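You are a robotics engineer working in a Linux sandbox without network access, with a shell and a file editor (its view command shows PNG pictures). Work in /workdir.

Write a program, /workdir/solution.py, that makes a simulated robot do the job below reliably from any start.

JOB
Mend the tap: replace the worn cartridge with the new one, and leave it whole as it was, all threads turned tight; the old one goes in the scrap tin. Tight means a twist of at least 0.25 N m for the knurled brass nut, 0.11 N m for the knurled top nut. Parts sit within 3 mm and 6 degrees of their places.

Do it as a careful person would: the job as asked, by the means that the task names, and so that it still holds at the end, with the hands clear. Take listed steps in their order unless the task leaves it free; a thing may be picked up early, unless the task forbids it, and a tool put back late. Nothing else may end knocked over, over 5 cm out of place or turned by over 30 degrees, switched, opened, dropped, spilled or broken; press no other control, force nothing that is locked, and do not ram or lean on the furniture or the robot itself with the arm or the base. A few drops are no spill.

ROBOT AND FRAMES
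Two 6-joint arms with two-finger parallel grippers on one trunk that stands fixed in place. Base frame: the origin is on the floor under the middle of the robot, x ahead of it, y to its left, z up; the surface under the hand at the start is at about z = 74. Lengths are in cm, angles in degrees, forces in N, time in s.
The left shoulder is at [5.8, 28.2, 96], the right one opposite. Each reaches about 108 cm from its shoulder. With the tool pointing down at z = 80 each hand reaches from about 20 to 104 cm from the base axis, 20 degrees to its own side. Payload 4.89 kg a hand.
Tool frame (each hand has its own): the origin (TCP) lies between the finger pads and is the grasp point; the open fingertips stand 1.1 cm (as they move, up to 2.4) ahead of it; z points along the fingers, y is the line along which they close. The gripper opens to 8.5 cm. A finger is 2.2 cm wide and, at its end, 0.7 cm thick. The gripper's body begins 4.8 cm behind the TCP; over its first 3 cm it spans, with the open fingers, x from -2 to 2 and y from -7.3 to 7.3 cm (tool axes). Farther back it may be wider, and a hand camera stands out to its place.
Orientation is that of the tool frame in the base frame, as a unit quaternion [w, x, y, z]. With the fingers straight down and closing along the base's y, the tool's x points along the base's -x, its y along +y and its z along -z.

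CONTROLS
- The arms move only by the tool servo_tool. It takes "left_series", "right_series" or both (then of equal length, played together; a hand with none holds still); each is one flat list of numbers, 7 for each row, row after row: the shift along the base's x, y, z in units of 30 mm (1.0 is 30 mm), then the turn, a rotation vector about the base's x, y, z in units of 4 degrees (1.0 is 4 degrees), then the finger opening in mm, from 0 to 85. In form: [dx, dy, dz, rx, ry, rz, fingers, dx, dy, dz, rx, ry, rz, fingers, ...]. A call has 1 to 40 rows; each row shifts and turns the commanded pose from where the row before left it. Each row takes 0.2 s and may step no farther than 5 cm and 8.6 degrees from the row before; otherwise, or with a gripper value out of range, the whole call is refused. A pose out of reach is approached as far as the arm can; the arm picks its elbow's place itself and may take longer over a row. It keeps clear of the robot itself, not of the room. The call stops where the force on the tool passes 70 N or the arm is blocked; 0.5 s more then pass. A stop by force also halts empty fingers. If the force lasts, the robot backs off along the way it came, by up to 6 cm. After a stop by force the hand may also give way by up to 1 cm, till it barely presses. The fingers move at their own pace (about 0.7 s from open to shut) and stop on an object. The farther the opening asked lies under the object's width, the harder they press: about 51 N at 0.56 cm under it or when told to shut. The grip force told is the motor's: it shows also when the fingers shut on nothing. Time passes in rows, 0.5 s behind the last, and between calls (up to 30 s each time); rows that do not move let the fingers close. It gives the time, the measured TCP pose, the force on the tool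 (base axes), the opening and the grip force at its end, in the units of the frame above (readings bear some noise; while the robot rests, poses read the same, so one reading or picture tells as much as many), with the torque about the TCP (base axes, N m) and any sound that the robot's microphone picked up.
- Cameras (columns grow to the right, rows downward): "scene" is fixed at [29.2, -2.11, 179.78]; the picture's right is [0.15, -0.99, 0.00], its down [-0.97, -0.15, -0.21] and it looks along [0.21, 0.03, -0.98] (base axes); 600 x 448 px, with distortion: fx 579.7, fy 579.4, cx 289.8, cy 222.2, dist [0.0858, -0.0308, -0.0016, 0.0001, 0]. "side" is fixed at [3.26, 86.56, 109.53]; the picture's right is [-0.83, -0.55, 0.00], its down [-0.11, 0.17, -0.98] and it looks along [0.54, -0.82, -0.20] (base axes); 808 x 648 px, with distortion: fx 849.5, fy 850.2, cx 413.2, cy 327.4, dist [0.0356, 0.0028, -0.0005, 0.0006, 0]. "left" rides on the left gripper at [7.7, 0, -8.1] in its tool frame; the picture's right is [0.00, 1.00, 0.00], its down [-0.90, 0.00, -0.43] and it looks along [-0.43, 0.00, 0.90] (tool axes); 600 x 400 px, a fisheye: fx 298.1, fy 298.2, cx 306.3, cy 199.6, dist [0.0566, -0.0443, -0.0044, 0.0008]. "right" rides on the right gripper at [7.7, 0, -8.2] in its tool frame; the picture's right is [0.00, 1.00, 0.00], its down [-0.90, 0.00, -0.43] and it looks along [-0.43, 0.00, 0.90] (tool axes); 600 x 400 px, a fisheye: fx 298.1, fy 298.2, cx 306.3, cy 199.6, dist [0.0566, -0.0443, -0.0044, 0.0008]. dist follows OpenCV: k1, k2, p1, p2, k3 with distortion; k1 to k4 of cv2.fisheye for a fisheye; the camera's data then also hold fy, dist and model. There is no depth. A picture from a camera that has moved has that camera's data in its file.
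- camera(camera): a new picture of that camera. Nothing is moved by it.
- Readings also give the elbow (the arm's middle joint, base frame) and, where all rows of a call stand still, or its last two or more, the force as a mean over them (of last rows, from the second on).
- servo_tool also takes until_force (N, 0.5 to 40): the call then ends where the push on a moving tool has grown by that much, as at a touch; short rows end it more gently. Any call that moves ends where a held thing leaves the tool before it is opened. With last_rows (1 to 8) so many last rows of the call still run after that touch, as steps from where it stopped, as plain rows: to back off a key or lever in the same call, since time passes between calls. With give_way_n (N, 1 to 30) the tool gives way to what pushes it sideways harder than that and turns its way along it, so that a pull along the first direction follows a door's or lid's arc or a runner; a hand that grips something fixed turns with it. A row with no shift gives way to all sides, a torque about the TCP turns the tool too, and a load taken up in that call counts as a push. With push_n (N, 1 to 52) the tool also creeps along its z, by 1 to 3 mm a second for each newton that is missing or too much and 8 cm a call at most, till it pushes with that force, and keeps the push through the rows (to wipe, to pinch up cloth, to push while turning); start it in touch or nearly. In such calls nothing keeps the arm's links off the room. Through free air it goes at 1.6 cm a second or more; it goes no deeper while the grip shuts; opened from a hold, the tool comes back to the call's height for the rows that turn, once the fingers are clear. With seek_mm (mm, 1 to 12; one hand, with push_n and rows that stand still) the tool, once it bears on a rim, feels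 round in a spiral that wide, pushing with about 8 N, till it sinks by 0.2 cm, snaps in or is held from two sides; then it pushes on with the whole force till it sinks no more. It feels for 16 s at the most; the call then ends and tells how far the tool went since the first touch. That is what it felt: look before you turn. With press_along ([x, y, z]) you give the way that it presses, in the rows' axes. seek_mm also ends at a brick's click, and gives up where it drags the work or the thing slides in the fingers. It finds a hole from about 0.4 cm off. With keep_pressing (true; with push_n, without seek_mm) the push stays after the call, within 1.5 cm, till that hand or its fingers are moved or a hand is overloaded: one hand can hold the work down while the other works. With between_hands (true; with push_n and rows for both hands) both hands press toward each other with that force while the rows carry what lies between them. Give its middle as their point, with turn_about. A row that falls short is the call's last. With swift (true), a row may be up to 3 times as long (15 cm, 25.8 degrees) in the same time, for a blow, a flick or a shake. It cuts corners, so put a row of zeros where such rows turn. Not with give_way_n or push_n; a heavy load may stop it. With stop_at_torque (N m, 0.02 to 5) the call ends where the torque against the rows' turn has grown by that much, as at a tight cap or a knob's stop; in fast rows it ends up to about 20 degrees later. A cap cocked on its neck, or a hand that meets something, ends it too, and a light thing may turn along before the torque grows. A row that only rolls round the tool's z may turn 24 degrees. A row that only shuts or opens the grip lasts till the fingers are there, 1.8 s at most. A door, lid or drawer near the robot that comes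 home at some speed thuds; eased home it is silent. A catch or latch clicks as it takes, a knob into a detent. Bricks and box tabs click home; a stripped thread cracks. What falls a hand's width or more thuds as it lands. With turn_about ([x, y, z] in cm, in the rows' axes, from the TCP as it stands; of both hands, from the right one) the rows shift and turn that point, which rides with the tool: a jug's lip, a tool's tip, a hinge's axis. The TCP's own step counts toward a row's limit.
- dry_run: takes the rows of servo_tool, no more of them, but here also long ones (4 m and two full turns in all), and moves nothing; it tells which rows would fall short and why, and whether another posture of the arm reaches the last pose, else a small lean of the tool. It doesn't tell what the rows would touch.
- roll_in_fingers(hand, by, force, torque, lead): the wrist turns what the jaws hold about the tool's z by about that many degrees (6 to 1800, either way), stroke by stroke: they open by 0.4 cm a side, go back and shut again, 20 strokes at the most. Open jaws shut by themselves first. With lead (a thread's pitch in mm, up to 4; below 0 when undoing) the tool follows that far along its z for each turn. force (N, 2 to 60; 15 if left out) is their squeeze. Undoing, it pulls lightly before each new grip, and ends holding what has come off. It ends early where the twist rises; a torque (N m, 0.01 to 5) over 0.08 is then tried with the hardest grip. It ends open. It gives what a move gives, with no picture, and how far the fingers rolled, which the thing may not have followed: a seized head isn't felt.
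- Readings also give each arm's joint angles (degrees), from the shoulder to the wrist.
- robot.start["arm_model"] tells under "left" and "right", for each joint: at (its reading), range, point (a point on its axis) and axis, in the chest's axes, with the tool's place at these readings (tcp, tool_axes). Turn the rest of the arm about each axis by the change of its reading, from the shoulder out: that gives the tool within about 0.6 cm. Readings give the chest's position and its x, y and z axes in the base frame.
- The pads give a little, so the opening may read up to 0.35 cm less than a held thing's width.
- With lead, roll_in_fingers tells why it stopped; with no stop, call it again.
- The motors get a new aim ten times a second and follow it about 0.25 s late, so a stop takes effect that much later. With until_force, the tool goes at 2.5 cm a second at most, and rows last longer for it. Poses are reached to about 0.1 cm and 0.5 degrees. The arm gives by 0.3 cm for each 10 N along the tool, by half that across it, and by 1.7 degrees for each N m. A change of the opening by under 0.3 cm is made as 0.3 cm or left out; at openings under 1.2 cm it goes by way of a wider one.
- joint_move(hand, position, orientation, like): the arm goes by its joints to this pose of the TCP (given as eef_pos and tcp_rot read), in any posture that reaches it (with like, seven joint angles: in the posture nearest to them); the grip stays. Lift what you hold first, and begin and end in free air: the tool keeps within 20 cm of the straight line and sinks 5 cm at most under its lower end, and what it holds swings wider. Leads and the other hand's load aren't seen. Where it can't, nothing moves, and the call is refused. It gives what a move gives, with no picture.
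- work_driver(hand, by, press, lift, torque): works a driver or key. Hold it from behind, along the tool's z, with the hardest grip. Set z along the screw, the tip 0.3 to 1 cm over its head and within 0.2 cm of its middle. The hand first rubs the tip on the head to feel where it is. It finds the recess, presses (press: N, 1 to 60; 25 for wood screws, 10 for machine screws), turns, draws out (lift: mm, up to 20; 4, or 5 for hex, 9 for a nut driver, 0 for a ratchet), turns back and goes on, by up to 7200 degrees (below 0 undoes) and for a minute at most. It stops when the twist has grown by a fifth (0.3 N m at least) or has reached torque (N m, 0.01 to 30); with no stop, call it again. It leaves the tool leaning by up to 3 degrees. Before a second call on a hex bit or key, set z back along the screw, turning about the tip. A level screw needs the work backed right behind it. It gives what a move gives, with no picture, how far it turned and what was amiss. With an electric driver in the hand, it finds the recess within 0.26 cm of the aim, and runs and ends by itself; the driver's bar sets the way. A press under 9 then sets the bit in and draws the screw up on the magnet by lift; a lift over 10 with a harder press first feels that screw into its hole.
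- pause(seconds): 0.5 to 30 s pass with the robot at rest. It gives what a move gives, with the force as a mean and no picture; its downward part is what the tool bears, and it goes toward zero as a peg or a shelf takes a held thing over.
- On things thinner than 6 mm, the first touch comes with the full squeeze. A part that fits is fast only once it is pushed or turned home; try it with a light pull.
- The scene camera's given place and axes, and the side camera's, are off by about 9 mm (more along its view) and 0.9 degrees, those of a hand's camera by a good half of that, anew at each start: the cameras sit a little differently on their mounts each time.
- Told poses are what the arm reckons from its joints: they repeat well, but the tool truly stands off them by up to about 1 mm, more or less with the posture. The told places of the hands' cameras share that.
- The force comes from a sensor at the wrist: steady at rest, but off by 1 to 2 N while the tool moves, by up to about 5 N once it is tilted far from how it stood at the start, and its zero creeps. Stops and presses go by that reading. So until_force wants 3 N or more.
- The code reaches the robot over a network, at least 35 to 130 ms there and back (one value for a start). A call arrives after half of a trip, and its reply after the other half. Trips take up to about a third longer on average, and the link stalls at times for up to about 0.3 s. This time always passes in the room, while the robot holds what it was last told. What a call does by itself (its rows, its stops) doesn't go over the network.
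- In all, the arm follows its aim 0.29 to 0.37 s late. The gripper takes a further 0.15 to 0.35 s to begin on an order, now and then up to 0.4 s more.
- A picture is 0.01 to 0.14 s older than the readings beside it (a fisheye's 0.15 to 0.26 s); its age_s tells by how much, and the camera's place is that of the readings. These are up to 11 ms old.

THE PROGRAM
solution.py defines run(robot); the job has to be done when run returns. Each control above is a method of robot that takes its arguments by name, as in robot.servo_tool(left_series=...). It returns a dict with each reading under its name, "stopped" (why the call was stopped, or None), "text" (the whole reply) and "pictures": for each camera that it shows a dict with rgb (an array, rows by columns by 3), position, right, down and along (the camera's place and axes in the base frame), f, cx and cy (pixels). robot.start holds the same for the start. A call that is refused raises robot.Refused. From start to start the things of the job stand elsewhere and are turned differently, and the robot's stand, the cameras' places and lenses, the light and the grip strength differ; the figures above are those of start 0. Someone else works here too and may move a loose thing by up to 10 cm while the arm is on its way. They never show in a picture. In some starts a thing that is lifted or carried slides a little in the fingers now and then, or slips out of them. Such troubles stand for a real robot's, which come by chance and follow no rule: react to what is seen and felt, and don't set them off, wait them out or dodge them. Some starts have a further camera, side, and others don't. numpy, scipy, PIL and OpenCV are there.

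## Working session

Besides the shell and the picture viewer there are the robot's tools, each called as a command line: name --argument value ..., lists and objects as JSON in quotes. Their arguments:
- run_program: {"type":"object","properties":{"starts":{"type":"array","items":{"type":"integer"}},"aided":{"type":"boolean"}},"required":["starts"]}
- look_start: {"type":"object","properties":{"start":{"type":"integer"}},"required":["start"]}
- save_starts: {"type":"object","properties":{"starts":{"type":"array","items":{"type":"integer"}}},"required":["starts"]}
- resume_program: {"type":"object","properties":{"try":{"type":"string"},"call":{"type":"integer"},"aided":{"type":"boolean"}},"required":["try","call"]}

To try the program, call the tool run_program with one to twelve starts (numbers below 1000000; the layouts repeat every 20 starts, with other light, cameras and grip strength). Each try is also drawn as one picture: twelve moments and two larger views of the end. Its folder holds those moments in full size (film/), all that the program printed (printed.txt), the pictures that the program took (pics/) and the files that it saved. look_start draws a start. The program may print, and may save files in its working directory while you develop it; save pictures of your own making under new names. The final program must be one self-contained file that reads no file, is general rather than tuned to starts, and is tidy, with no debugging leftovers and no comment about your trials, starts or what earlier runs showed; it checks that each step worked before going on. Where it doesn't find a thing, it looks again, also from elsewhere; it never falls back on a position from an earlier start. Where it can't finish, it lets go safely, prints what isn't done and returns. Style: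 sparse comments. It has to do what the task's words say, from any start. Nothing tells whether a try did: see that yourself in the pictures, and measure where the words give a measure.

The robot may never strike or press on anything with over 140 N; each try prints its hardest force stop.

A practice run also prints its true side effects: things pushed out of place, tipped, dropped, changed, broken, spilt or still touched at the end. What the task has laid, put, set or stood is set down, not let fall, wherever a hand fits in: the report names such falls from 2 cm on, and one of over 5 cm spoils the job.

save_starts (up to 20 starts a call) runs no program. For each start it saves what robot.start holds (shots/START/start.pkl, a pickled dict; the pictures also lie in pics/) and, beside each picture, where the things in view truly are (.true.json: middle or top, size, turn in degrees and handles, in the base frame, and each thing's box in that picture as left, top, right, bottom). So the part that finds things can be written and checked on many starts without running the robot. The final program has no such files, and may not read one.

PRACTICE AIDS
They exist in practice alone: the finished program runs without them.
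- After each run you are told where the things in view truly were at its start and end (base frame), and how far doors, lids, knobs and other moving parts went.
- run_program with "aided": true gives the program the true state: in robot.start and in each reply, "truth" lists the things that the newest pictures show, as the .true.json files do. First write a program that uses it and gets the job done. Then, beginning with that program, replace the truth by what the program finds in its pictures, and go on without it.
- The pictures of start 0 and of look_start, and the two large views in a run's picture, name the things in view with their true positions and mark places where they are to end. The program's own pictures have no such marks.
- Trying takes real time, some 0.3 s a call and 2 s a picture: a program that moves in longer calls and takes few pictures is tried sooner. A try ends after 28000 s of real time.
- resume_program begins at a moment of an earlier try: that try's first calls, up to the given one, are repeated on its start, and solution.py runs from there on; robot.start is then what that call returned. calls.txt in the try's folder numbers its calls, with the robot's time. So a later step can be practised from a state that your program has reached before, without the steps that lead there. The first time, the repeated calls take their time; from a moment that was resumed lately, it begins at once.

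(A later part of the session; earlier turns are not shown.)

```bash
cd /workdir && wc -l src/*.py && cat mk.sh && cat src/a_base.py src/b_see.py
```

```text
  137 src/a_base.py
  198 src/b2_fit.py
  196 src/b_see.py
  146 src/c_arm.py
  168 src/d_bench.py
  716 src/e_job.py
   50 src/z_dev.py
   43 src/z_survey.py
 1654 total
#!/bin/sh
cd /workdir; cat src/a_base.py src/b_see.py src/b2_fit.py src/c_arm.py src/d_bench.py src/e_job.py src/z_dev.py > solution.py; python3 -m pyflakes solution.py 2>/dev/null; python3 -c "import solution"
"""Replace the worn cartridge of a mixer tap.

Lengths are in cm, angles in degrees. A hand pose is [x, y, z, yaw, tilt]: at yaw 0 the fingers
close along y with the camera on the robot's side; tilt swings the fingers away from the camera.
"""
from collections import namedtuple
from contextlib import suppress
from functools import cache
from itertools import combinations, product

import cv2
import numpy as np
from scipy import ndimage
from scipy.optimize import least_squares, minimize
from scipy.spatial import cKDTree
from scipy.spatial.transform import Rotation

# seat: underside above the table when fitted; hold: grasp point above the underside;
# profile: (radius, height) round the section, with a corner at each hole or change of colour;
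# twist: torque to tighten to (N m)
Part = namedtuple("Part", "name width height seat hold profile pitch twist", defaults=(0.0, 0.0))
TOP_NUT = Part("top nut", 2.5, 1.5, 12.9, 2.55,
               ((0, 0), (0.35, 0), (1.22, 0), (1.22, 1.38), (1.1, 1.5), (0.82, 1.5), (0, 1.5)), 0.10, 0.19)
HANDLE = Part("handle", 4.0, 1.8, 11.1, 2.45, ((0, 0), (2, 0), (2, 1.65), (1.85, 1.8), (0, 1.8)))
DOME = Part("dome", 5.4, 3.05, 7.85, 2.65,
            ((0, 0), (2.5, 0), (2.7, 0), (2.7, 2.0), (2.6, 2.45), (2.3, 2.85), (1.8, 3.05), (1.32, 3.05), (0, 3.05)))
BRASS_NUT = Part("brass nut", 4.75, 2.1, 8.0, 2.5,
                 ((0, 0), (2.05, 0), (2.37, 0), (2.37, 2.1), (1.25, 2.1), (0, 2.1)), 0.15, 0.40)
RING = Part("pressure ring", 3.3, 1.0, 8.8, 2.55, ((0, 0), (1.27, 0), (1.65, 0), (1.65, 1), (1.27, 1), (0, 1)))
WORN = Part("worn cartridge", 2.4, 9.3, 4.5, 7.1,
            ((0, 0), (1.75, 0), (1.75, 4.25), (1.2, 4.25), (1.2, 6.6), (0.5, 6.6), (0.5, 8), (0.25, 8), (0.25, 9.3), (0, 9.3)))
NEW = WORN._replace(name="new cartridge")
STACK, CARTRIDGES = (TOP_NUT, HANDLE, DOME, BRASS_NUT, RING), (NEW, WORN)
TAP_HEIGHT = 14.4
BADGE = 0.82
SHOULDER, NECK_TOP = 4.3, 6.65
LEVER = (0.9, 1.6)
TIN_FLOOR = 0.35

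HOVER, TAP_HOVER = 6.5, 18.2
YAWS = np.arange(-180.0, 181.0, 15.0)
HANDLE_GRIPS = np.array([0, -15, 15, -28, 28])
VIEWS = ((-14, 16, 38, 0), (-14, -2, 38, 0), (-8, -16, 36, 0), (2, -14, 36, 75), (-20, -22, 36, 0))
SEEN, GLIMPSED = 0.36, 0.27


class Failed(Exception):
    """The job cannot be finished."""


class Setback(Exception):
    """Something is not as expected; the step can be tried again after a fresh look."""


def attitude(yaw, tilt=0.0):
    cy, sy, ct, st = np.cos(np.radians(yaw)), np.sin(np.radians(yaw)), np.cos(np.radians(tilt)), np.sin(np.radians(tilt))
    return np.array([[-cy * ct, -sy, cy * st], [-sy * ct, cy, sy * st], [-st, 0.0, -ct]])


def heading(angle):
    angle = np.radians(angle)
    return np.stack([np.cos(angle), np.sin(angle)], -1)


def bearing(v):
    return np.degrees(np.arctan2(v[1], v[0]))


def wrap(angle, period=360.0):
    return (angle + period / 2) % period - period / 2


def norm(v):
    return np.linalg.norm(v, axis=-1)


def at_height(xy, z):
    xy = np.asarray(xy, float)
    return np.concatenate([xy[..., :2], np.broadcast_to(z, xy.shape[:-1])[..., None]], -1)


def grid(centre, half, step):
    """Points of a square patch, indexed [x, y]."""
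    ticks = np.arange(-round(half / step), round(half / step) + 1) * step
    return np.stack(np.meshgrid(centre[0] + ticks, centre[1] + ticks, indexing="ij"), -1)


class Shot:
    """A picture with its camera; `mount` corrects the camera's told place (cm) and axes (rad)."""

    def __init__(self, data, mount=None):
        self.rgb = np.asarray(data["rgb"])[..., :3]
        self.told_place = np.array(data["position"], float)
        self.told_axes = np.column_stack([data["right"], data["down"], data["along"]]).astype(float)
        self.K = np.array([[data["f"], 0, data["cx"]], [0, data.get("fy", data["f"]), data["cy"]], [0, 0, 1.0]])
        self.fisheye = data.get("model") == "fisheye"
        self.dist = np.array(data.get("dist", np.zeros(5)), float)
        self.correct(np.zeros(6) if mount is None else mount)
        self.edge_map = cache(lambda blur: edge_map(self, blur))

    def correct(self, mount):
        self.place = self.told_place + self.told_axes @ mount[:3]
        self.axes = self.told_axes @ Rotation.from_rotvec(mount[3:]).as_matrix()

    def project(self, points):
        c = (np.asarray(points, float) - self.place) @ self.axes
        r = np.maximum(np.hypot(c[..., 0], c[..., 1]), 1e-9)
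        angle, k = np.arctan2(r, c[..., 2]), self.dist
        if self.fisheye:
            t = angle ** 2
            uv = c[..., :2] * (angle * (1 + t * (k[0] + t * (k[1] + t * (k[2] + t * k[3])))) / r)[..., None]
        else:
            x, y = np.moveaxis(c[..., :2] / np.maximum(c[..., 2:], 1e-3), -1, 0)
            t = x * x + y * y
            gain = 1 + t * (k[0] + t * (k[1] + t * k[4]))
            uv = np.stack([x * gain + 2 * k[2] * x * y + k[3] * (t + 2 * x * x),
                           y * gain + k[2] * (t + 2 * y * y) + 2 * k[3] * x * y], -1)
        pixels = uv * self.K.diagonal()[:2] + self.K[:2, 2]
        return np.where((angle < (1.0 if self.fisheye else 0.75))[..., None], pixels, -99.0)

    def rays(self, pixels):
        undistort = cv2.fisheye.undistortPoints if self.fisheye else cv2.undistortPoints
        xy = undistort(np.array(pixels, float).reshape(-1, 1, 2), self.K, self.dist).reshape(np.shape(pixels))
        return at_height(xy, 1.0) @ self.axes.T

    def on_plane(self, pixels, z):
        ray = self.rays(pixels)
        return self.place + ray * ((z - self.place[2]) / ray[..., 2:])

    def sample(self, points, image=None):
        """Values of the picture, or of a map of its size, at points in space; 0 outside of it."""
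        pixels = self.project(points).astype(np.float32)
        image = np.asarray(self.rgb if image is None else image, np.float32)
        flat = pixels.reshape(-1, 2)
        block = np.pad(flat, ((0, -len(flat) % 1024), (0, 0))).reshape(-1, 1024, 2)
        values = cv2.remap(image, block, None, cv2.INTER_LINEAR)
        return values.reshape(-1, *image.shape[2:])[:len(flat)].reshape(pixels.shape[:-1] + image.shape[2:])


def hsv(rgb):
    rgb = np.asarray(rgb, np.float32)
    return np.moveaxis(cv2.cvtColor(rgb.reshape(1, -1, 3), cv2.COLOR_RGB2HSV).reshape(rgb.shape), -1, 0)


def tint(rgb, hue, width):
    """Saturation of the pixels whose hue lies near the given one."""
    h, s, v = hsv(rgb)
    return np.clip(2.5 * (1 - np.abs(wrap(h - hue)) / width), 0, 1) * s * v / (v + 15)


def redness(rgb):
    return tint(rgb, 352, 26)


def blueness(rgb):
    return tint(rgb, 220, 32)


def chroma(rgb):
    return np.ptp(np.asarray(rgb, np.float32), axis=-1)


def ring_mean(image, step, inner, outer):
    distance = norm(grid((0, 0), outer, step))
    kernel = ((distance >= inner) & (distance <= outer)).astype(np.float32)
    return cv2.filter2D(image.astype(np.float32), -1, kernel / kernel.sum(), borderType=cv2.BORDER_CONSTANT)


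def peak(score, points):
    best = np.unravel_index(np.argmax(score), score.shape)
    return points[best], float(score[best])


def fit_circle(shot, image, centre, z, radius):
    """Centre of a level disc that stands out in `image`, and the share of its edge that is seen."""
    spokes = heading(np.arange(0, 360, 6.0))
    centre, share = np.array(centre[:2], float), 0.0
    for search in (0.35, 0.18):
        radii = radius + np.linspace(-search, search, 41)
        profile = shot.sample(at_height(centre + spokes[:, None] * radii[:, None], z), image)
        best = ndimage.gaussian_filter1d(profile, 0.9 / search, axis=1, order=1, mode="nearest").argmin(1)
        edge = centre + spokes * radii[best, None]
        fit = least_squares(lambda v: np.append(norm(edge - v[:2]) - v[2], v[2] - radius), [*centre, radius],
                            loss="cauchy", f_scale=0.03)
        centre = fit.x[:2]
        share = np.mean((np.abs(fit.fun[:-1]) < 0.07) & (best % 40 > 0))
    return centre, share


def badge_score(view, step):
    red, blue = redness(view), blueness(view)
    both = np.sqrt(np.maximum(ring_mean(red, step, 0, 0.85) * ring_mean(blue, step, 0, 0.85), 0))
    return both - 0.5 * ring_mean(red + blue, step, 1.1, 1.7)


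def find_badge(shot, near, half, z):
    """The red and blue disc on the top nut: its place on the plane z, and a score."""
    step = 0.1 if half < 8 else 0.2
    points = grid(near, half + 2, step)
    return peak(badge_score(shot.sample(at_height(points, z)), step), points)


def measure_badge(shot, near, half, z):
    rough, score = find_badge(shot, near, half, z)
    if score < 0.04:
        return None
    centre, share = fit_circle(shot, chroma(shot.rgb), rough, z, BADGE)
    return centre if share > 0.6 else None


def calibrate(shots, near, z):
    """Solve for the hand camera's mount and the badge's place from several pictures of it."""
    seen = [(shot, measure_badge(shot, near, 2.5, z)) for shot in shots]
    seen = [(shot, shot.project([*centre, z])) for shot, centre in seen if centre is not None]
    if len(seen) < 6:
        return None

    def misfit(v):
        for shot in shots:
            shot.correct(v[:6])
        errors = [shot.project([*v[6:], z]) - pixel for shot, pixel in seen]
        return np.concatenate([np.ravel(errors), v[:3] / 1.0, v[3:6] / 0.025])

    fit = least_squares(misfit, [0] * 6 + list(near[:2]), loss="soft_l1", f_scale=0.6, x_scale=[1] * 3 + [0.02] * 3 + [1] * 2)
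    errors = norm(misfit(fit.x)[:-6].reshape(-1, 2))
    return (fit.x[:6], fit.x[6:]) if np.sum(errors < 1.5) >= 6 else None


def brassiness(rgb):
    r, g, b = np.moveaxis(np.asarray(rgb, np.float32), -1, 0)
    return np.clip((2 * g - r - b) / (r + g + b + 30) * 5, 0, 1) * (r > 0.95 * g)


def woodness(shot):
    """Per pixel: 1 on bare wood, -1 on anything else, 0 where too dark to tell."""
    rgb = cv2.GaussianBlur(shot.rgb.astype(np.float32), (0, 0), 0.8)
    warmth = (rgb[..., 0] - rgb[..., 2]) / (rgb[..., 0] + 10)
    level = np.median(warmth[warmth > 0.28]) if np.any(warmth > 0.28) else 0.5
    wood = np.clip((warmth / level - 0.58) / 0.12, -1, 1)
    wood = np.minimum(wood, 1 - 2 * np.clip(np.maximum(4 * redness(rgb), 4 * brassiness(rgb) - 2), 0, 1))
    wood[(rgb[..., 0] > 246) & (warmth > 0.12) & (rgb[..., 1] > 215)] = 1
    return wood * (rgb.max(-1) > 45)


def bare_map(shots, points, z):
    """Woodness on the plane z; a place is bare if any picture shows wood there."""
    maps = np.array([shot.sample(at_height(points, z), woodness(shot)) for shot in shots])
    return np.where(maps.max(0) > 0, maps.max(0), maps.min(0))


def local(points, angle):
    return np.stack([points @ heading(angle), points @ heading(angle + 90)], -1)


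def box_distance(points, half):
    beyond = np.abs(points) - half
    return norm(np.maximum(beyond, 0)) + np.minimum(beyond.max(-1), 0)


def match_outline(image, points, distance, size, band, angles, allowed=True):
    """Place and turn of a shape (given by its signed distance) that is low inside and high outside."""
    offsets = grid((0, 0), size + band, points[1, 0, 0] - points[0, 0, 0])

    def attempt(angle):
        d = distance(local(offsets, angle))
        weight = np.tanh(d / (0.15 * band)) * np.clip(1 - np.abs(d) / band, 0, 1)
        kernel = np.where(weight > 0, weight / weight[weight > 0].sum(), -weight / weight[weight < 0].sum())
        score = cv2.filter2D(image.astype(np.float32), -1, kernel.astype(np.float32), borderType=cv2.BORDER_CONSTANT)
        centre, value = peak(np.where(allowed, score / 2, -1), points)
        return value, angle, centre

    best, spacing = max(map(attempt, angles), key=lambda m: m[0]), angles[1] - angles[0]
    for _ in range(4):
        spacing /= 2
        best = max([best, attempt(best[1] - spacing), attempt(best[1] + spacing)], key=lambda m: m[0])
    return best[2], best[1], best[0]


def find_leaflet(shots, tap):
    points = grid(tap[:2] + [0, 15], 45, 0.25)
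    allowed = (np.abs(points[..., 0] - tap[0]) < 17) & (points[..., 1] > tap[1] + 22)
    return match_outline(bare_map(shots, points, tap[2]), points, lambda p: box_distance(p, (7.25, 21)), 22.5, 2.0,
                         np.arange(-32, 33, 4.0), allowed)


def tin_distance(points):
    return box_distance(points, 4.55) - 1.2


def find_tin(shots, tap):
    points = grid(tap, 44, 0.25)
    teal = np.mean([tint(shot.sample(at_height(points, tap[2] + 2.8)), 180, 35) for shot in shots], 0)
    wood = np.array([shot.sample(at_height(points, tap[2] + 2.8), woodness(shot)) for shot in shots])
    image = np.where(teal > 0.2, 0.5, wood.mean(0))
    allowed = (np.abs(points - tap[:2]).max(-1) < 34) & (ring_mean(wood.min(0), 0.25, 0, 4.5) < -0.4)
    return match_outline(image, points, tin_distance, 8.2, 1.5, np.arange(-45, 45, 10.0), allowed)


def find_cartridge(shots, tap):
    """Rough place of the blue body of the new cartridge, by the pictures that agree on it."""
    points = grid(tap, 43, 0.2)
    views = np.array([ring_mean(blueness(shot.sample(at_height(points, tap[2] + 2.0))), 0.2, 0, 1.8) for shot in shots])
    views.sort(0)
    return peak(views[-2] * views[-3:].mean(0), points)[0]


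def coolness(rgb):
    r, _, b = np.moveaxis(np.asarray(rgb, np.float32), -1, 0)
    return (b - r) / (b + r + 40)


def find_lug(shot, near, z):
    """Centre and lug direction of the new cartridge, seen from straight above its shoulder."""
    blue = coolness(shot.rgb)
    centre, share = fit_circle(shot, blue, near, z, 1.75)
    angles = np.arange(0, 360, 1.0)
    rim = shot.sample(at_height(centre + heading(angles)[:, None] * np.linspace(1.82, 1.98, 5)[:, None], z), blue).mean(1)
    bump = ndimage.uniform_filter1d(rim, 15, mode="wrap")
    bump -= (np.roll(bump, 20) + np.roll(bump, -20)) / 2
    top = int(bump.argmax())
    offsets = np.arange(-18, 19)
    weight = np.maximum(rim[(top + offsets) % 360] - (rim[(top + offsets) % 360].max() - bump[top] / 2) + bump[top] / 4, 0)
    others = bump[np.abs(wrap(angles - top)) > 25].max()
    if share < 0.6 or bump[top] < max(0.06, 2 * others):
        return None
    return centre, wrap(top + offsets @ weight / weight.sum())


def find_wall(shots, tap):
    points = grid(tap[:2] + [30, 10], 45, 0.5)
    allowed = (points[..., 0] > tap[0] + 27) & (points[..., 1] < tap[1] + 22)
    return match_outline(bare_map(shots, points, tap[2]), points, lambda p: box_distance(p, (12, 22)), 25.5, 2.0,
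                         np.arange(-4, 5, 4.0), allowed)
```

```bash
cd /workdir && cat src/b2_fit.py src/c_arm.py
```

```text
class Place(namedtuple("Place", "at axes")):
    """Where a thing is: the middle of its underside, and its axes (lever, side, top) as columns."""

    def apply(self, points):
        return self.at + np.asarray(points) @ self.axes.T

    def carry(self, inner):
        return Place(self.apply(inner.at), self.axes @ inner.axes)

    def inverse(self):
        return Place(-self.at @ self.axes, self.axes.T)

    def nudged(self, shift, turn=(0, 0, 0), about=(0, 0, 0)):
        """Shifted, and turned by a rotation vector about one of its own points."""
        axes = Rotation.from_rotvec(np.radians(turn)).as_matrix() @ self.axes
        return Place(self.apply(about) + shift - axes @ about, axes)

    @property
    def turn(self):
        return bearing(self.axes[:, 0])

    @property
    def lean(self):
        return np.degrees(np.arccos(np.clip(self.axes[2, 2], -1, 1)))


def standing(xy, z, turn=0.0, lean=0.0):
    return Place(at_height(xy, z), attitude(turn, lean) * [-1, 1, -1])


def hand_frame(pose):
    return Place(pose[:3], attitude(*pose[3:]))


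def girth(part, z):
    """Outer radius of a part at some height above its underside."""
    radii, heights = np.transpose(part.profile)
    return np.interp(z, heights, radii)


@cache
def edges(part):
    """Pieces of edge: middle, run, the normals of the two faces that meet there, and whether it shows as a line."""
    profile = np.array(part.profile, float)
    slopes = np.diff(profile, axis=0)
    normals = slopes[:, ::-1] * [1, -1] / norm(slopes)[:, None]
    pieces = []

    def round_about(section, angles):
        return at_height(section[0] * heading(angles), section[1])

    for corner, before, after in zip(profile[1:-1], normals, normals[1:]):
        count = int(corner[0] * 14) + 4
        angles = np.arange(count) * 360 / count
        line = not 0.8 < before @ after < 0.999
        pieces.append([round_about(corner, angles), round_about((corner[0] * 2 * np.pi / count, 0), angles + 90),
                       round_about(before, angles), round_about(after, angles), np.full(count, line)])
    angles = np.arange(0, 360, 10.0)
    for start, slope, normal in zip(profile, slopes, normals):
        count = int(np.ceil(norm(slope) / 0.45)) * (normal[0] > 0.1)
        for share in (np.arange(count) + 0.5) / max(count, 1):
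            pieces.append([round_about(start + share * slope, angles), round_about(slope / count, angles),
                           round_about(normal, angles - 5), round_about(normal, angles + 5), np.zeros(36, bool)])
    if part is HANDLE:
        for z, up in zip(LEVER, (-1, 1)):
            lines = [((x, 0.88 * s, z), (0.45, 0, 0), (0, s, 0)) for x in np.arange(2.3, 8.3, 0.45) for s in (-1, 1)]
            lines += [((8.5, y, z), (0, 0.45, 0), (1, 0, 0)) for y in (-0.45, 0, 0.45)]
            pieces.append([*np.swapaxes(lines, 0, 1), np.tile([0, 0, up], (len(lines), 1)), np.ones(len(lines), bool)])
    return [np.concatenate(column) for column in zip(*pieces)]


def edge_map(shot, blur):
    """Per pixel: the direction of the edge there (as a doubled angle), of length near 1 on its crest."""
    image = np.log(shot.rgb.astype(np.float32) + 25)
    gx, gy = (ndimage.gaussian_filter(image, (blur, blur, 0), order) for order in ((0, 1, 0), (1, 0, 0)))
    field = np.stack([(gx * gx - gy * gy).mean(-1), (2 * gx * gy).mean(-1)], -1)
    strength = np.sqrt(norm(field)) + 1e-6
    crest = ndimage.maximum_filter(strength, int(2 * blur) * 2 + 1) + 0.02 / blur
    return field / (strength * crest)[..., None]


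class Outline:
    """The edges of a part that the given pictures can show while it stays near a place."""

    def __init__(self, part, place, shots, blur):
        middles, runs, first, second, lines = edges(part)
        self.views = []
        for shot in shots:
            sight = place.inverse().apply(shot.place) - middles
            front = np.stack([np.sum(sight * first, 1) > 0, np.sum(sight * second, 1) > 0])
            shown = np.where(lines, front.any(0), front[0] != front[1])
            way = middles + sight / norm(sight)[:, None] * np.array([0.3, 0.7, 1.2, 2, 3, 4.5])[:, None, None]
            shown &= np.all(norm(way[..., :2]) > girth(part, way[..., 2]) - 0.08, 0)
            pixels = shot.project(place.apply(middles[shown]))
            run = shot.project(place.apply(middles[shown] + 0.01 * runs[shown])) - pixels
            across = heading(2 * bearing(run.T) + 180) * norm(run)[:, None]
            self.views.append((shot, shot.edge_map(blur), middles[shown], across))
        self.length = sum(norm(view[3]).sum() for view in self.views) + 1e-9

    def score(self, place, shifts=((0, 0, 0),)):
        total = 0
        for shot, image, middles, across in self.views:
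            found = shot.sample(place.apply(middles) + np.array(shifts)[:, None], image)
            total = total + np.maximum(np.sum(found * across, -1), 0).sum(-1)
        return total / self.length


FREE = np.diag([1, 1, 1, 20, 20, 20.0])


def refine(part, shots, place, moves, blurs=(2.0, 1.0)):
    """Fit a part's edges to the pictures; each row of `moves` is a free [shift, turn]. Returns place and score."""
    moves, about = np.array(moves, float), middle(part)
    for blur in blurs:
        outline = Outline(part, place, shots, blur)

        def moved(amounts):
            return place.nudged(*np.split(amounts @ moves, 2), about)

        simplex = np.vstack([np.zeros(len(moves)), np.eye(len(moves)) * 0.06 * blur])
        fit = minimize(lambda amounts: -outline.score(moved(amounts))[0], simplex[0], method="Nelder-Mead",
                       options=dict(initial_simplex=simplex, xatol=0.005, fatol=1e-4))
        place = moved(fit.x)
    return place, -fit.fun


@cache
def shape(part):
    """Points all over the surface of a part."""
    profile = np.array(part.profile, float)
    sections = np.concatenate([np.linspace(a, b, int(norm(b - a) / 0.5) + 2)[1:] for a, b in zip(profile, profile[1:])])
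    rings = [at_height(r * heading(np.linspace(0, 360, 4 * int(r * 3.5) + 4, endpoint=False)), z) for r, z in sections]
    lever = [(x, y, z) for x in np.arange(2, 8.6, 0.5) for y in (-0.88, 0, 0.88) for z in LEVER]
    return np.concatenate(rings + [lever] * (part is HANDLE))


def middle(part):
    return np.array([2.5 if part is HANDLE else 0, 0, min(part.height / 2, 3.3)])


def resting(part, spot, turn=0.0, lean=0.0):
    """The place of a part that lies with its middle over a spot."""
    axes = standing(spot, 0, turn, lean).axes
    return Place(at_height(spot[:2] - (axes @ middle(part))[:2], spot[2] - (shape(part) @ axes[2]).min()), axes)


def scan(part, shots, place, shifts, blur=2.0):
    """The best of the given shifts of a place, and its score."""
    shifts = np.reshape(shifts, (-1, 3))
    scores = Outline(part, place, shots, blur).score(place, shifts)
    return place.nudged(shifts[scores.argmax()]), scores.max()


def follow(part, shots, place, half=1.0, blurs=(2.0, 1.0)):
    """Exact place of a part that lies about where it is thought to, and a score."""
    turns = part is HANDLE or 20 < place.lean < 160
    rough = [scan(part, shots, place.nudged(0, (0, 0, turn)), at_height(grid((0, 0), half, 0.2), 0.0), blurs[0])
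             for turn in (range(-24, 25, 4) if turns else [0])]
    place, _ = max(rough, key=lambda r: r[1])
    return refine(part, shots, place, FREE[[0, 1, 5][:2 + turns]], blurs)


def locate(part, shots, spot, half, step, blurs=(2.0, 1.0)):
    """Place of a part that has come to rest near a spot in any way, and a score."""
    if part is HANDLE:
        ways = [(turn, lean) for lean in (0, 180) for turn in range(0, 360, 8)]
    else:
        ways = [(0, 0)] + [(0, 180)] * (part not in (RING, *CARTRIDGES))
        ways += [(turn, 90) for turn in range(0, 180 if part is RING else 360, 8 if part in CARTRIDGES else 15)]
    shifts = at_height(grid((0, 0), half, step), 0.0)
    rough = sorted((scan(part, shots, resting(part, spot, *way), shifts, blurs[0]) for way in ways), key=lambda r: -r[1])
    return max((refine(part, shots, place, FREE, blurs) for place, _ in rough[:4]), key=lambda r: r[1])


def locate_perched(part, shots, tap):
    """Place of a part that lies about level somewhere on top of the tap, and a score."""
    shifts = at_height(grid((0, 0), 2.4 if part is TOP_NUT else 1.0, 0.2), 0.0)
    turns = range(0, 360, 8) if part is HANDLE else [180]
    if part in CARTRIDGES:
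        part = part._replace(profile=((0, 4.2), (1.75, 4.2), *part.profile[2:]))
    rough = [scan(part, shots, standing(tap, tap[2] + z, turn), shifts)
             for z in np.arange(part.seat, min(part.seat + 4.5, 14), 0.3) for turn in turns]
    return refine(part, shots, max(rough, key=lambda r: r[1])[0], FREE)


def changes(before, after, points):
    """How much the look of each place differs between two rounds of pictures from the same poses."""
    total = count = 0
    for pair in zip(before, after):
        seen = np.all([shot.sample(points, np.ones(shot.rgb.shape[:2])) > 0.99 for shot in pair], 0)
        old, new = (np.log(shot.sample(points, cv2.GaussianBlur(shot.rgb, (0, 0), 1.0)) + 25) for shot in pair)
        new -= np.median((new - old)[seen], 0)
        beyond = new - np.clip(new, ndimage.minimum_filter(old, (3, 3, 1)), ndimage.maximum_filter(old, (3, 3, 1)))
        total = total + seen * np.clip((np.ptp(beyond, axis=-1) + 0.4 * np.abs(beyond).mean(-1) - 0.04) / 0.2, 0, 1)
        count = count + seen
    return total / np.maximum(count, 1.5)


class Arm:
    """One arm: its commanded pose, its moves and its shape."""

    def __init__(self, robot, side):
        self.robot, self.side, self.reply = robot, side, robot.start
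        self.inward = 1.0 if side == "right" else -1.0
        self.base = np.array(robot.start["chest position"]) + robot.start["arm_model"][side]["point"][0]
        self.mount, self.loaded = np.zeros(6), False
        self.pose = np.zeros(5)
        self.pose = self.measured()
        self.opening = min(self.gap, 8.5)

    def read(self, name):
        return np.array(self.reply[f"{self.side}_{name}"], float)

    @property
    def gap(self):
        return float(self.read("finger_gap"))

    @property
    def force(self):
        return self.read("mean force" if f"{self.side}_mean force" in self.reply else "ft_force")

    @property
    def axes(self):
        w, x, y, z = self.read("tcp_rot")
        return Rotation.from_quat([x, y, z, w]).as_matrix()

    def measured(self):
        axes = self.axes
        yaw = self.pose[3] + wrap(bearing(axes[:, 1]) - 90 - self.pose[3])
        return np.array([*self.read("eef_pos"), yaw, np.degrees(np.arctan2(-axes[2, 0], -axes[2, 2]))])

    def row(self, shift=(0, 0, 0), turn=(0, 0, 0)):
        return [*(np.array(shift) / 3), *(np.array(turn) / 4), 10 * self.opening]

    def rows_to(self, goal, step=3.0, turn_step=8.0):
        start, change = self.pose, np.array(goal, float) - self.pose
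        if norm(change[:3]) > 1e-6 or abs(change[4]) > 1e-6:
            turn_step = min(turn_step, 8.0)
        count = int(np.ceil(max(norm(change[:3]) / step, norm(change[3:]) / turn_step) - 1e-6))
        turns = [attitude(*(start + change * i / max(count, 1))[3:]) for i in range(count + 1)]
        self.pose = start + change
        return [self.row(change[:3] / count, Rotation.from_matrix(b @ a.T).as_rotvec(degrees=True))
                for a, b in zip(turns, turns[1:])]

    def send(self, rows, **options):
        """Play rows; returns why they were stopped, if they were."""
        for i in range(0, len(rows), 40):
            series = [float(value) for row in rows[i:i + 40] for value in row]
            self.reply = self.robot.servo_tool(**{f"{self.side}_series": series}, **options)
            stopped = self.reply["stopped"]
            if stopped:
                now = self.measured()
                self.pose = np.where(np.abs(now - self.pose) > [0.2, 0.2, 0, 1, 1], now, self.pose)
                return stopped
        return None

    def move(self, *goals, step=3.0, turn_step=22.0, rest=0, **options):
        rows = []
        for goal in goals:
            leg = self.rows_to(goal, step, turn_step)
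            rows += [self.row()] * bool(rows and leg) + leg
        stopped = self.send(rows + [self.row()] * rest, **options)
        if stopped and "left the tool" in stopped:
            if self.loaded:
                raise Setback("it slipped out of the fingers")
            return self.move(goals[-1], step=step, turn_step=turn_step, rest=rest, **options)
        return stopped

    def at(self, z=None, yaw=None):
        pose = self.pose.copy()
        pose[2:4] = pose[2] if z is None else z, pose[3] if yaw is None else yaw
        return pose

    def trim(self):
        """Take out what the hand stands off its commanded pose."""
        for _ in range(2):
            shift = self.pose[:3] - self.read("eef_pos")
            turn = Rotation.from_matrix(attitude(*self.pose[3:]) @ self.axes.T).as_rotvec(degrees=True)
            if norm(shift) < 0.07 and norm(turn) < 0.6:
                return
            if norm(shift) > 1.5 or norm(turn) > 6:
                raise Setback("the hand did not get where it was sent")
            self.send([self.row(0.7 * shift, 0.7 * turn), self.row()])

    def push(self, force):
        self.send([self.row()] * 12, push_n=force)
        self.pose[2] = self.read("eef_pos")[2]

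    def fingers(self, opening):
        self.opening = float(np.clip(opening, 0, 8.5))
        self.send([self.row()])

    def look(self):
        return Shot(self.robot.camera(camera=self.side)["pictures"][self.side], self.mount)

    def joints(self, pose):
        """Centres of shoulder, elbow and wrist joints, or None where the pose is out of easy reach."""
        along = attitude(*pose[3:])[:, 2]
        wrist = pose[:3] - 24.2 * along
        span = norm((wrist - self.base)[:2])
        if span < 30:
            return None
        pan = bearing(wrist - self.base) - self.inward * np.degrees(np.arcsin(13.4 / span))
        out, side = at_height(heading(pan), 0.0), at_height(heading(pan + 90), 0.0)
        bend = np.cross(along, side)
        middle = wrist - 10 * bend / norm(bend)
        first = middle - 12.7 * self.inward * side
        shoulder = self.base + 0.7 * self.inward * side
        reach = norm(first - shoulder)
        if not 30 < reach < 80.6 or abs(pose[3] - pan) > 168:
            return None
        line = (first - shoulder) / reach
        run = (42.5 ** 2 - 39.2 ** 2 + reach ** 2) / (2 * reach)
        return shoulder, shoulder + run * line + np.sqrt(42.5 ** 2 - run ** 2) * np.cross(line, side), first, middle, wrist

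    def spheres(self, pose, opening, load=()):
        """Spheres [x, y, z, radius] that cover hand, load and forearm; None where out of reach."""
        joints = self.joints(pose)
        if joints is None:
            return None
        _, elbow, first, middle, wrist = joints
        half, tip = opening / 2, fingertips(opening)
        finger = [(x, half + 0.35, tip - z, 0.5) for x in (-0.7, 0.7) for z in (0.45, 1.3, 2.2, 3.1)]
        finger += [(0, half + 0.9, tip - 4.6, 1.4), (0, half + 1.6, tip - 6.3, 1.6), (0, 4.2 + 0.3 * half, -6.2, 1.8)]
        finger += [(x, y, z, 0.9) for x in (-1.2, 1.2) for y, z in ((half + 0.7, tip - 6), (half / 2 + 1, -6))]
        hand = finger + [(x, -y, z, r) for x, y, z, r in finger]
        hand += [(x, y, -z, 2.4) for x in (-2.7, 2.2) for y in (-2, 2) for z in (10.2, 13)]
        hand += [(0, 0, -z, 4.2) for z in (9.3, 15, 18, 21)] + [(8.0, 0, -9.0, 2.2), (5.5, 0, -11, 1.5), *load]
        hand = np.array(hand)
        hand[:, :3] = pose[:3] + hand[:, :3] @ attitude(*pose[3:]).T
        links = np.concatenate([np.linspace(wrist, middle + 0.3 * (middle - wrist), 4), np.linspace(middle, first, 3),
                                np.linspace(first, elbow, 9)])
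        return np.concatenate([hand, at_radius(links, 5.2)])


def at_radius(points, radius):
    return np.column_stack([points, np.full(len(points), radius)])


def fingertips(opening):
    """How far the fingertips stand ahead of the grasp point."""
    return float(np.interp(opening, [0, 2.4, 4.1, 5.4, 7.0, 8.5], [2.4, 2.33, 2.2, 2.0, 1.65, 1.1]))
```

```bash
cd /workdir && cat src/d_bench.py src/z_dev.py
```

```text
def prism(distance, size, low, high, lid=True):
    """Points on the side and top of an upright prism, given by the signed distance to its outline."""
    points = grid((0, 0), size, 0.35).reshape(-1, 2)
    depth = distance(points)
    rim = points[(depth <= 0.05) & (depth > -0.3)]
    layers = [at_height(rim, z) for z in np.linspace(low, high, int((high - low) / 0.6) + 2)]
    return np.concatenate(layers + [at_height(points[depth <= -0.3][::2], high)] * lid)


def cylinder(radius, low, high):
    return prism(lambda p: norm(p) - radius, radius + 0.4, low, high)


def block(centre, half, low, high):
    return prism(lambda p: box_distance(p, half), max(half) + 0.4, low, high) + [*centre, 0]


def shifted(pose, shift):
    return pose + [*shift, 0, 0]


def raised(pose, by):
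    return shifted(pose, (0, 0, by))


def grip_pose(part, place, yaw, tilt=0.0):
    """The hand's pose for taking an upright part from above."""
    pads = place.apply([0, 0, part.hold - 1.6 + 0.012 * abs(tilt)])
    return np.array([*(pads - 1.6 * attitude(yaw, tilt)[:, 2]), yaw, tilt])


def finger_drop(tilt):
    """How far a finger reaches below the middle of its tip."""
    return 1.1 * abs(np.sin(np.radians(tilt)))


def pinch_pose(part, place, yaw, tilt, final_tilt):
    """The hand's pose that covers most of a part's wall, with the fingers off the table at both tilts."""
    axes = attitude(yaw, tilt)
    wall = place.apply(at_height(np.zeros((12, 2)), np.linspace(0.05, {DOME: 2.0}.get(part, min(part.height, 3.3)), 12)))
    centre = wall.mean(0)
    wall, body = (wall - centre) @ axes, (place.apply(shape(part)) - centre) @ axes
    tips = np.insert(grid((0, 0), 2.0, 0.1).reshape(-1, 2), 1, 0, axis=1)

    def sunk(angle):
        up = attitude(0, angle)[2]
        return np.maximum((body @ up).min() + 0.18 - tips @ up + finger_drop(angle), 0)

    cover = np.mean((np.abs(wall[:, 0] - tips[:, :1]) < 0.95) & (wall[:, 2] < tips[:, 2:] - 0.15), 1)
    best = tips[np.argmax(cover - 20 * sunk(tilt) - 1.5 * sunk(final_tilt) - 0.1 * norm(tips - [0, 0, 1]))]
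    return np.array([*(centre + axes @ (best - [0, 0, fingertips(thickness(part))])), yaw, tilt])


def thickness(part):
    return max(part.width, 2 * girth(part, 0.5))


class Grasp:
    """A part in the fingers: the hand's pose when it took it, the width held and the way out."""

    def __init__(self, part, place, pose, width=None):
        self.part, self.pose, self.width = part, pose, width or part.width
        self.inside = hand_frame(pose).inverse().carry(place)
        self.opening = self.width + 1.8
        self.load = at_radius(self.inside.apply(shape(part)[::3]), 0.1)
        self.way = [(0, 0, HOVER)]

    def place_at(self, pose):
        return hand_frame(pose).carry(self.inside)

    def pose_over(self, spot, yaw, tilt):
        """The hand's pose in which the part, or else a finger, comes down on a spot."""
        place = self.place_at(np.array([0, 0, 0, yaw, tilt]))
        finger = -fingertips(self.width) * np.cos(np.radians(tilt)) - finger_drop(tilt)
        lowest = min(place.apply(shape(self.part))[:, 2].min(), finger)
        return np.array([*(spot[:2] - place.apply(middle(self.part))[:2]), spot[2] - lowest, yaw, tilt])


class Bench:
    """What stands where: point clouds to keep clear of, and the bare wood."""

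    def __init__(self, tap):
        self.tap = np.array(tap, float)
        self.clouds, self.places, self.trees = {}, {}, {}
        self.points = grid(self.tap + [0, 4, 0], 42, 0.5)
        self.bare = np.zeros(self.points.shape[:2], bool)
        self.put("tap", standing(tap, tap[2]), np.concatenate([
            cylinder(2.7, 0, 7.85), cylinder(2.1, 7.85, 8.8), block((-7.1, 0), (4.6, 1.3), 3, 7.2),
            block((0, 0), (4.5, 4.5), 0.7, 0.9), block((0, 0), (1.1, 6.8), 0.4, 0.5)]))
        for part in (*STACK, WORN):
            self.put(part, self.seat(part))

    @property
    def table(self):
        return self.tap[2]

    def seat(self, part):
        return standing(self.tap, self.table + part.seat, 180)

    def on_tap(self, thing):
        place = self.places.get(thing)
        return place is not None and norm((place.at - self.tap)[:2]) < 3 and (thing == "tap" or place.at[2] > self.table + 4)

    def in_tin(self, points):
        return "tin" in self.places and np.all(tin_distance(self.places["tin"].inverse().apply(points)[..., :2]) < 0.3)

    def put(self, thing, place, points=None):
        self.places[thing] = place
        self.clouds[thing] = place.apply(shape(thing) if points is None else points)
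        self.trees.clear()

    def remove(self, thing):
        self.clouds.pop(thing, None)
        self.trees.clear()
        return self.places.pop(thing, None)

    def put_leaflet(self, centre, angle):
        rise, across = np.meshgrid(np.linspace(0, 1, 44), np.linspace(-21, 21, 50))
        panels = [np.stack([foot + (0.45 - foot) * rise, across, 28.7 * rise], -1).reshape(-1, 3) for foot in (-7.5, 7.25)]
        self.put("leaflet", standing(centre, self.table, angle), np.concatenate(panels))

    def put_wall(self, centre, angle):
        run, rise = np.meshgrid(np.arange(0, 60, 1.0), np.arange(0, 55, 1.0))
        faces = [np.stack([0 * run - 12, run - 22, rise], -1), np.stack([run / 2 - 12, 0 * run - 22, rise], -1)]
        self.put("wall", standing(centre, self.table, angle), np.concatenate(faces).reshape(-1, 3))

    def put_tin(self, centre, angle):
        self.put("tin", standing(centre, self.table, angle), prism(tin_distance, 6, 0.4, 2.8, lid=False))

    def clearance(self, spheres, ignore=()):
        if spheres is None:
            return -9.0
        if ignore not in self.trees:
            clouds = [cloud for thing, cloud in self.clouds.items() if thing not in ignore]
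            self.trees[ignore] = cKDTree(np.concatenate(clouds + [np.zeros((1, 3))]))
        distance = self.trees[ignore].query(spheres[:, :3], distance_upper_bound=9)[0]
        large = spheres[spheres[:, 3] > 1]
        return float(min(np.min(distance - spheres[:, 3]), 1.0 + np.min(large[:, 2] - large[:, 3]) - self.table, 3.0))

    def cells(self, points):
        cells = np.round((np.asarray(points)[..., :2] - self.points[0, 0]) / 0.5).astype(int)
        return tuple(np.clip(cells, 0, len(self.points) - 1).T)

    def covered(self, things):
        covered = np.zeros_like(self.bare)
        for thing in things:
            footprint = np.zeros_like(covered)
            footprint[self.cells(self.clouds[thing])] = True
            covered |= ndimage.binary_fill_holes(footprint | ndimage.binary_closing(footprint, np.ones((3, 3))))
        return covered

    def room(self):
        """For each place, the distance to the nearest thing or edge."""
        return 0.5 * ndimage.distance_transform_edt(self.bare & ~self.covered(self.clouds))

    def free_spots(self, radius):
        """Free places for a part, those near the tap and away from the table's edge first."""
        room = self.room()
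        edge = self.points[np.argmax(self.bare.mean(1) > 0.25), 0, 0]
        cost = norm(self.points - self.tap[:2]) + 2.0 * np.maximum(edge + 10 - self.points[..., 0], 0)
        cost += 2.5 * np.maximum(radius + 4.5 - room, 0)
        good = ((room > radius + 1.6) & (self.points[..., 0] > edge + radius + 2.5))[::3, ::3]
        return at_height(self.points[::3, ::3][good][np.argsort(cost[::3, ::3][good])], self.table)

    def tin_spots(self):
        return self.places["tin"].apply(at_height(sorted(grid((0, 0), 2.7, 0.9).reshape(-1, 2), key=norm), TIN_FLOOR))


# ---------------- development hooks ----------------
import pickle, sys, traceback, time as _time
np.set_printoptions(suppress=True, precision=2, linewidth=250)
_log = None; _S = dict(n=0, truth={}, clock=0, tag='')
def note(*a):
    global _log
    if _log is None: _log = open('log.txt', 'w')
    print('[%6.1f]' % _S['clock'], *[('%.2f' % x if isinstance(x, float) else x) for x in a], file=_log, flush=True)
def _look(self):
    r = self.robot.camera(camera=self.side); P = dict(r['pictures'][self.side])
    f = sys._getframe(1); who = f.f_code.co_name
    part = f.f_locals.get('part') or f.f_back.f_locals.get('part'); tag = '%03d_%s%s' % (_S['n'], _S['tag'] or who, '_' + part.name.split()[0] if isinstance(part, Part) else ''); _S['n'] += 1; _S['tag'] = ''
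    rgb = P.pop('rgb'); P.update(png=cv2.imencode('.png', rgb)[1], truth=r.get('truth'), pose=self.measured(), mount=self.mount, gap=self.gap, side=self.side, clock=_S['clock'])
    pickle.dump(P, open(tag + '.pk', 'wb'))
    ch = []
    for t in r.get('truth') or []:
        if 'centre' in t and 'yaw' in t and not any(w in t['name'] for w in ('mailer', 'lamp')):
            v = (*t['centre'], t['yaw'], t.get('tilt'))
            if _S['truth'].get(t['name']) != v: _S['truth'][t['name']] = v; ch.append('%s%s' % (t['name'].replace('knurled ', '').replace('chrome ', ''), v))
    note('  pic', tag, self.measured(), *ch)
    return Shot(r['pictures'][self.side], self.mount)
Arm.look = _look
_send = Arm.send
def _send2(self, rows, **o):
    try: return _send(self, rows, **o)
    finally:
        _S['clock'] = self.reply.get('clock', 0); st = self.reply.get('stopped'); h = [l for l in self.reply.get('text', '').split('\n') if 'heard' in l]
        if (st and 'as much as was asked' not in st) or h: note('  !!', (st or '')[:110], h, self.measured(), self.gap, self.force)
Arm.send = _send2
def _snap(self, what, part):
    _S['tag'] = what; return self.arm.look()
Worker.snap = _snap
STRESS = 0.018; STRESS_MAX = 4; STRESS_SEED = 1; STRESS_PARTS = None
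_init = Worker.__init__
def _init2(self, robot):
    _init(self, robot); _S['job'] = self; _S['rng'] = np.random.default_rng([STRESS_SEED, int(robot.start['pictures']['scene']['rgb'].sum())]); _S['drops'] = 0
Worker.__init__ = _init2
def _send3(self, rows, **o):
    job = _S['job']; g = job.grasp
    if STRESS and g and not o and g.part not in job.bench.places and _S['drops'] < STRESS_MAX and len(rows) > 3 and (not STRESS_PARTS or g.part in STRESS_PARTS):
        hits = np.flatnonzero(_S['rng'].random(len(rows) - 2) < STRESS)
        if len(hits):
            k = hits[0]; _S['drops'] += 1; rows = [list(r) for r in rows[:k + 3]]
            for r in rows[k:]: r[6] = 10 * (g.width + 0.5)
            _send2(self, rows); self.pose = self.measured(); note('INJECT', g.part.name, self.pose - [*job.bench.tap, 0, 0])
            raise Setback('it slipped out of the fingers')
    return _send2(self, rows, **o)
Arm.send = _send3
```

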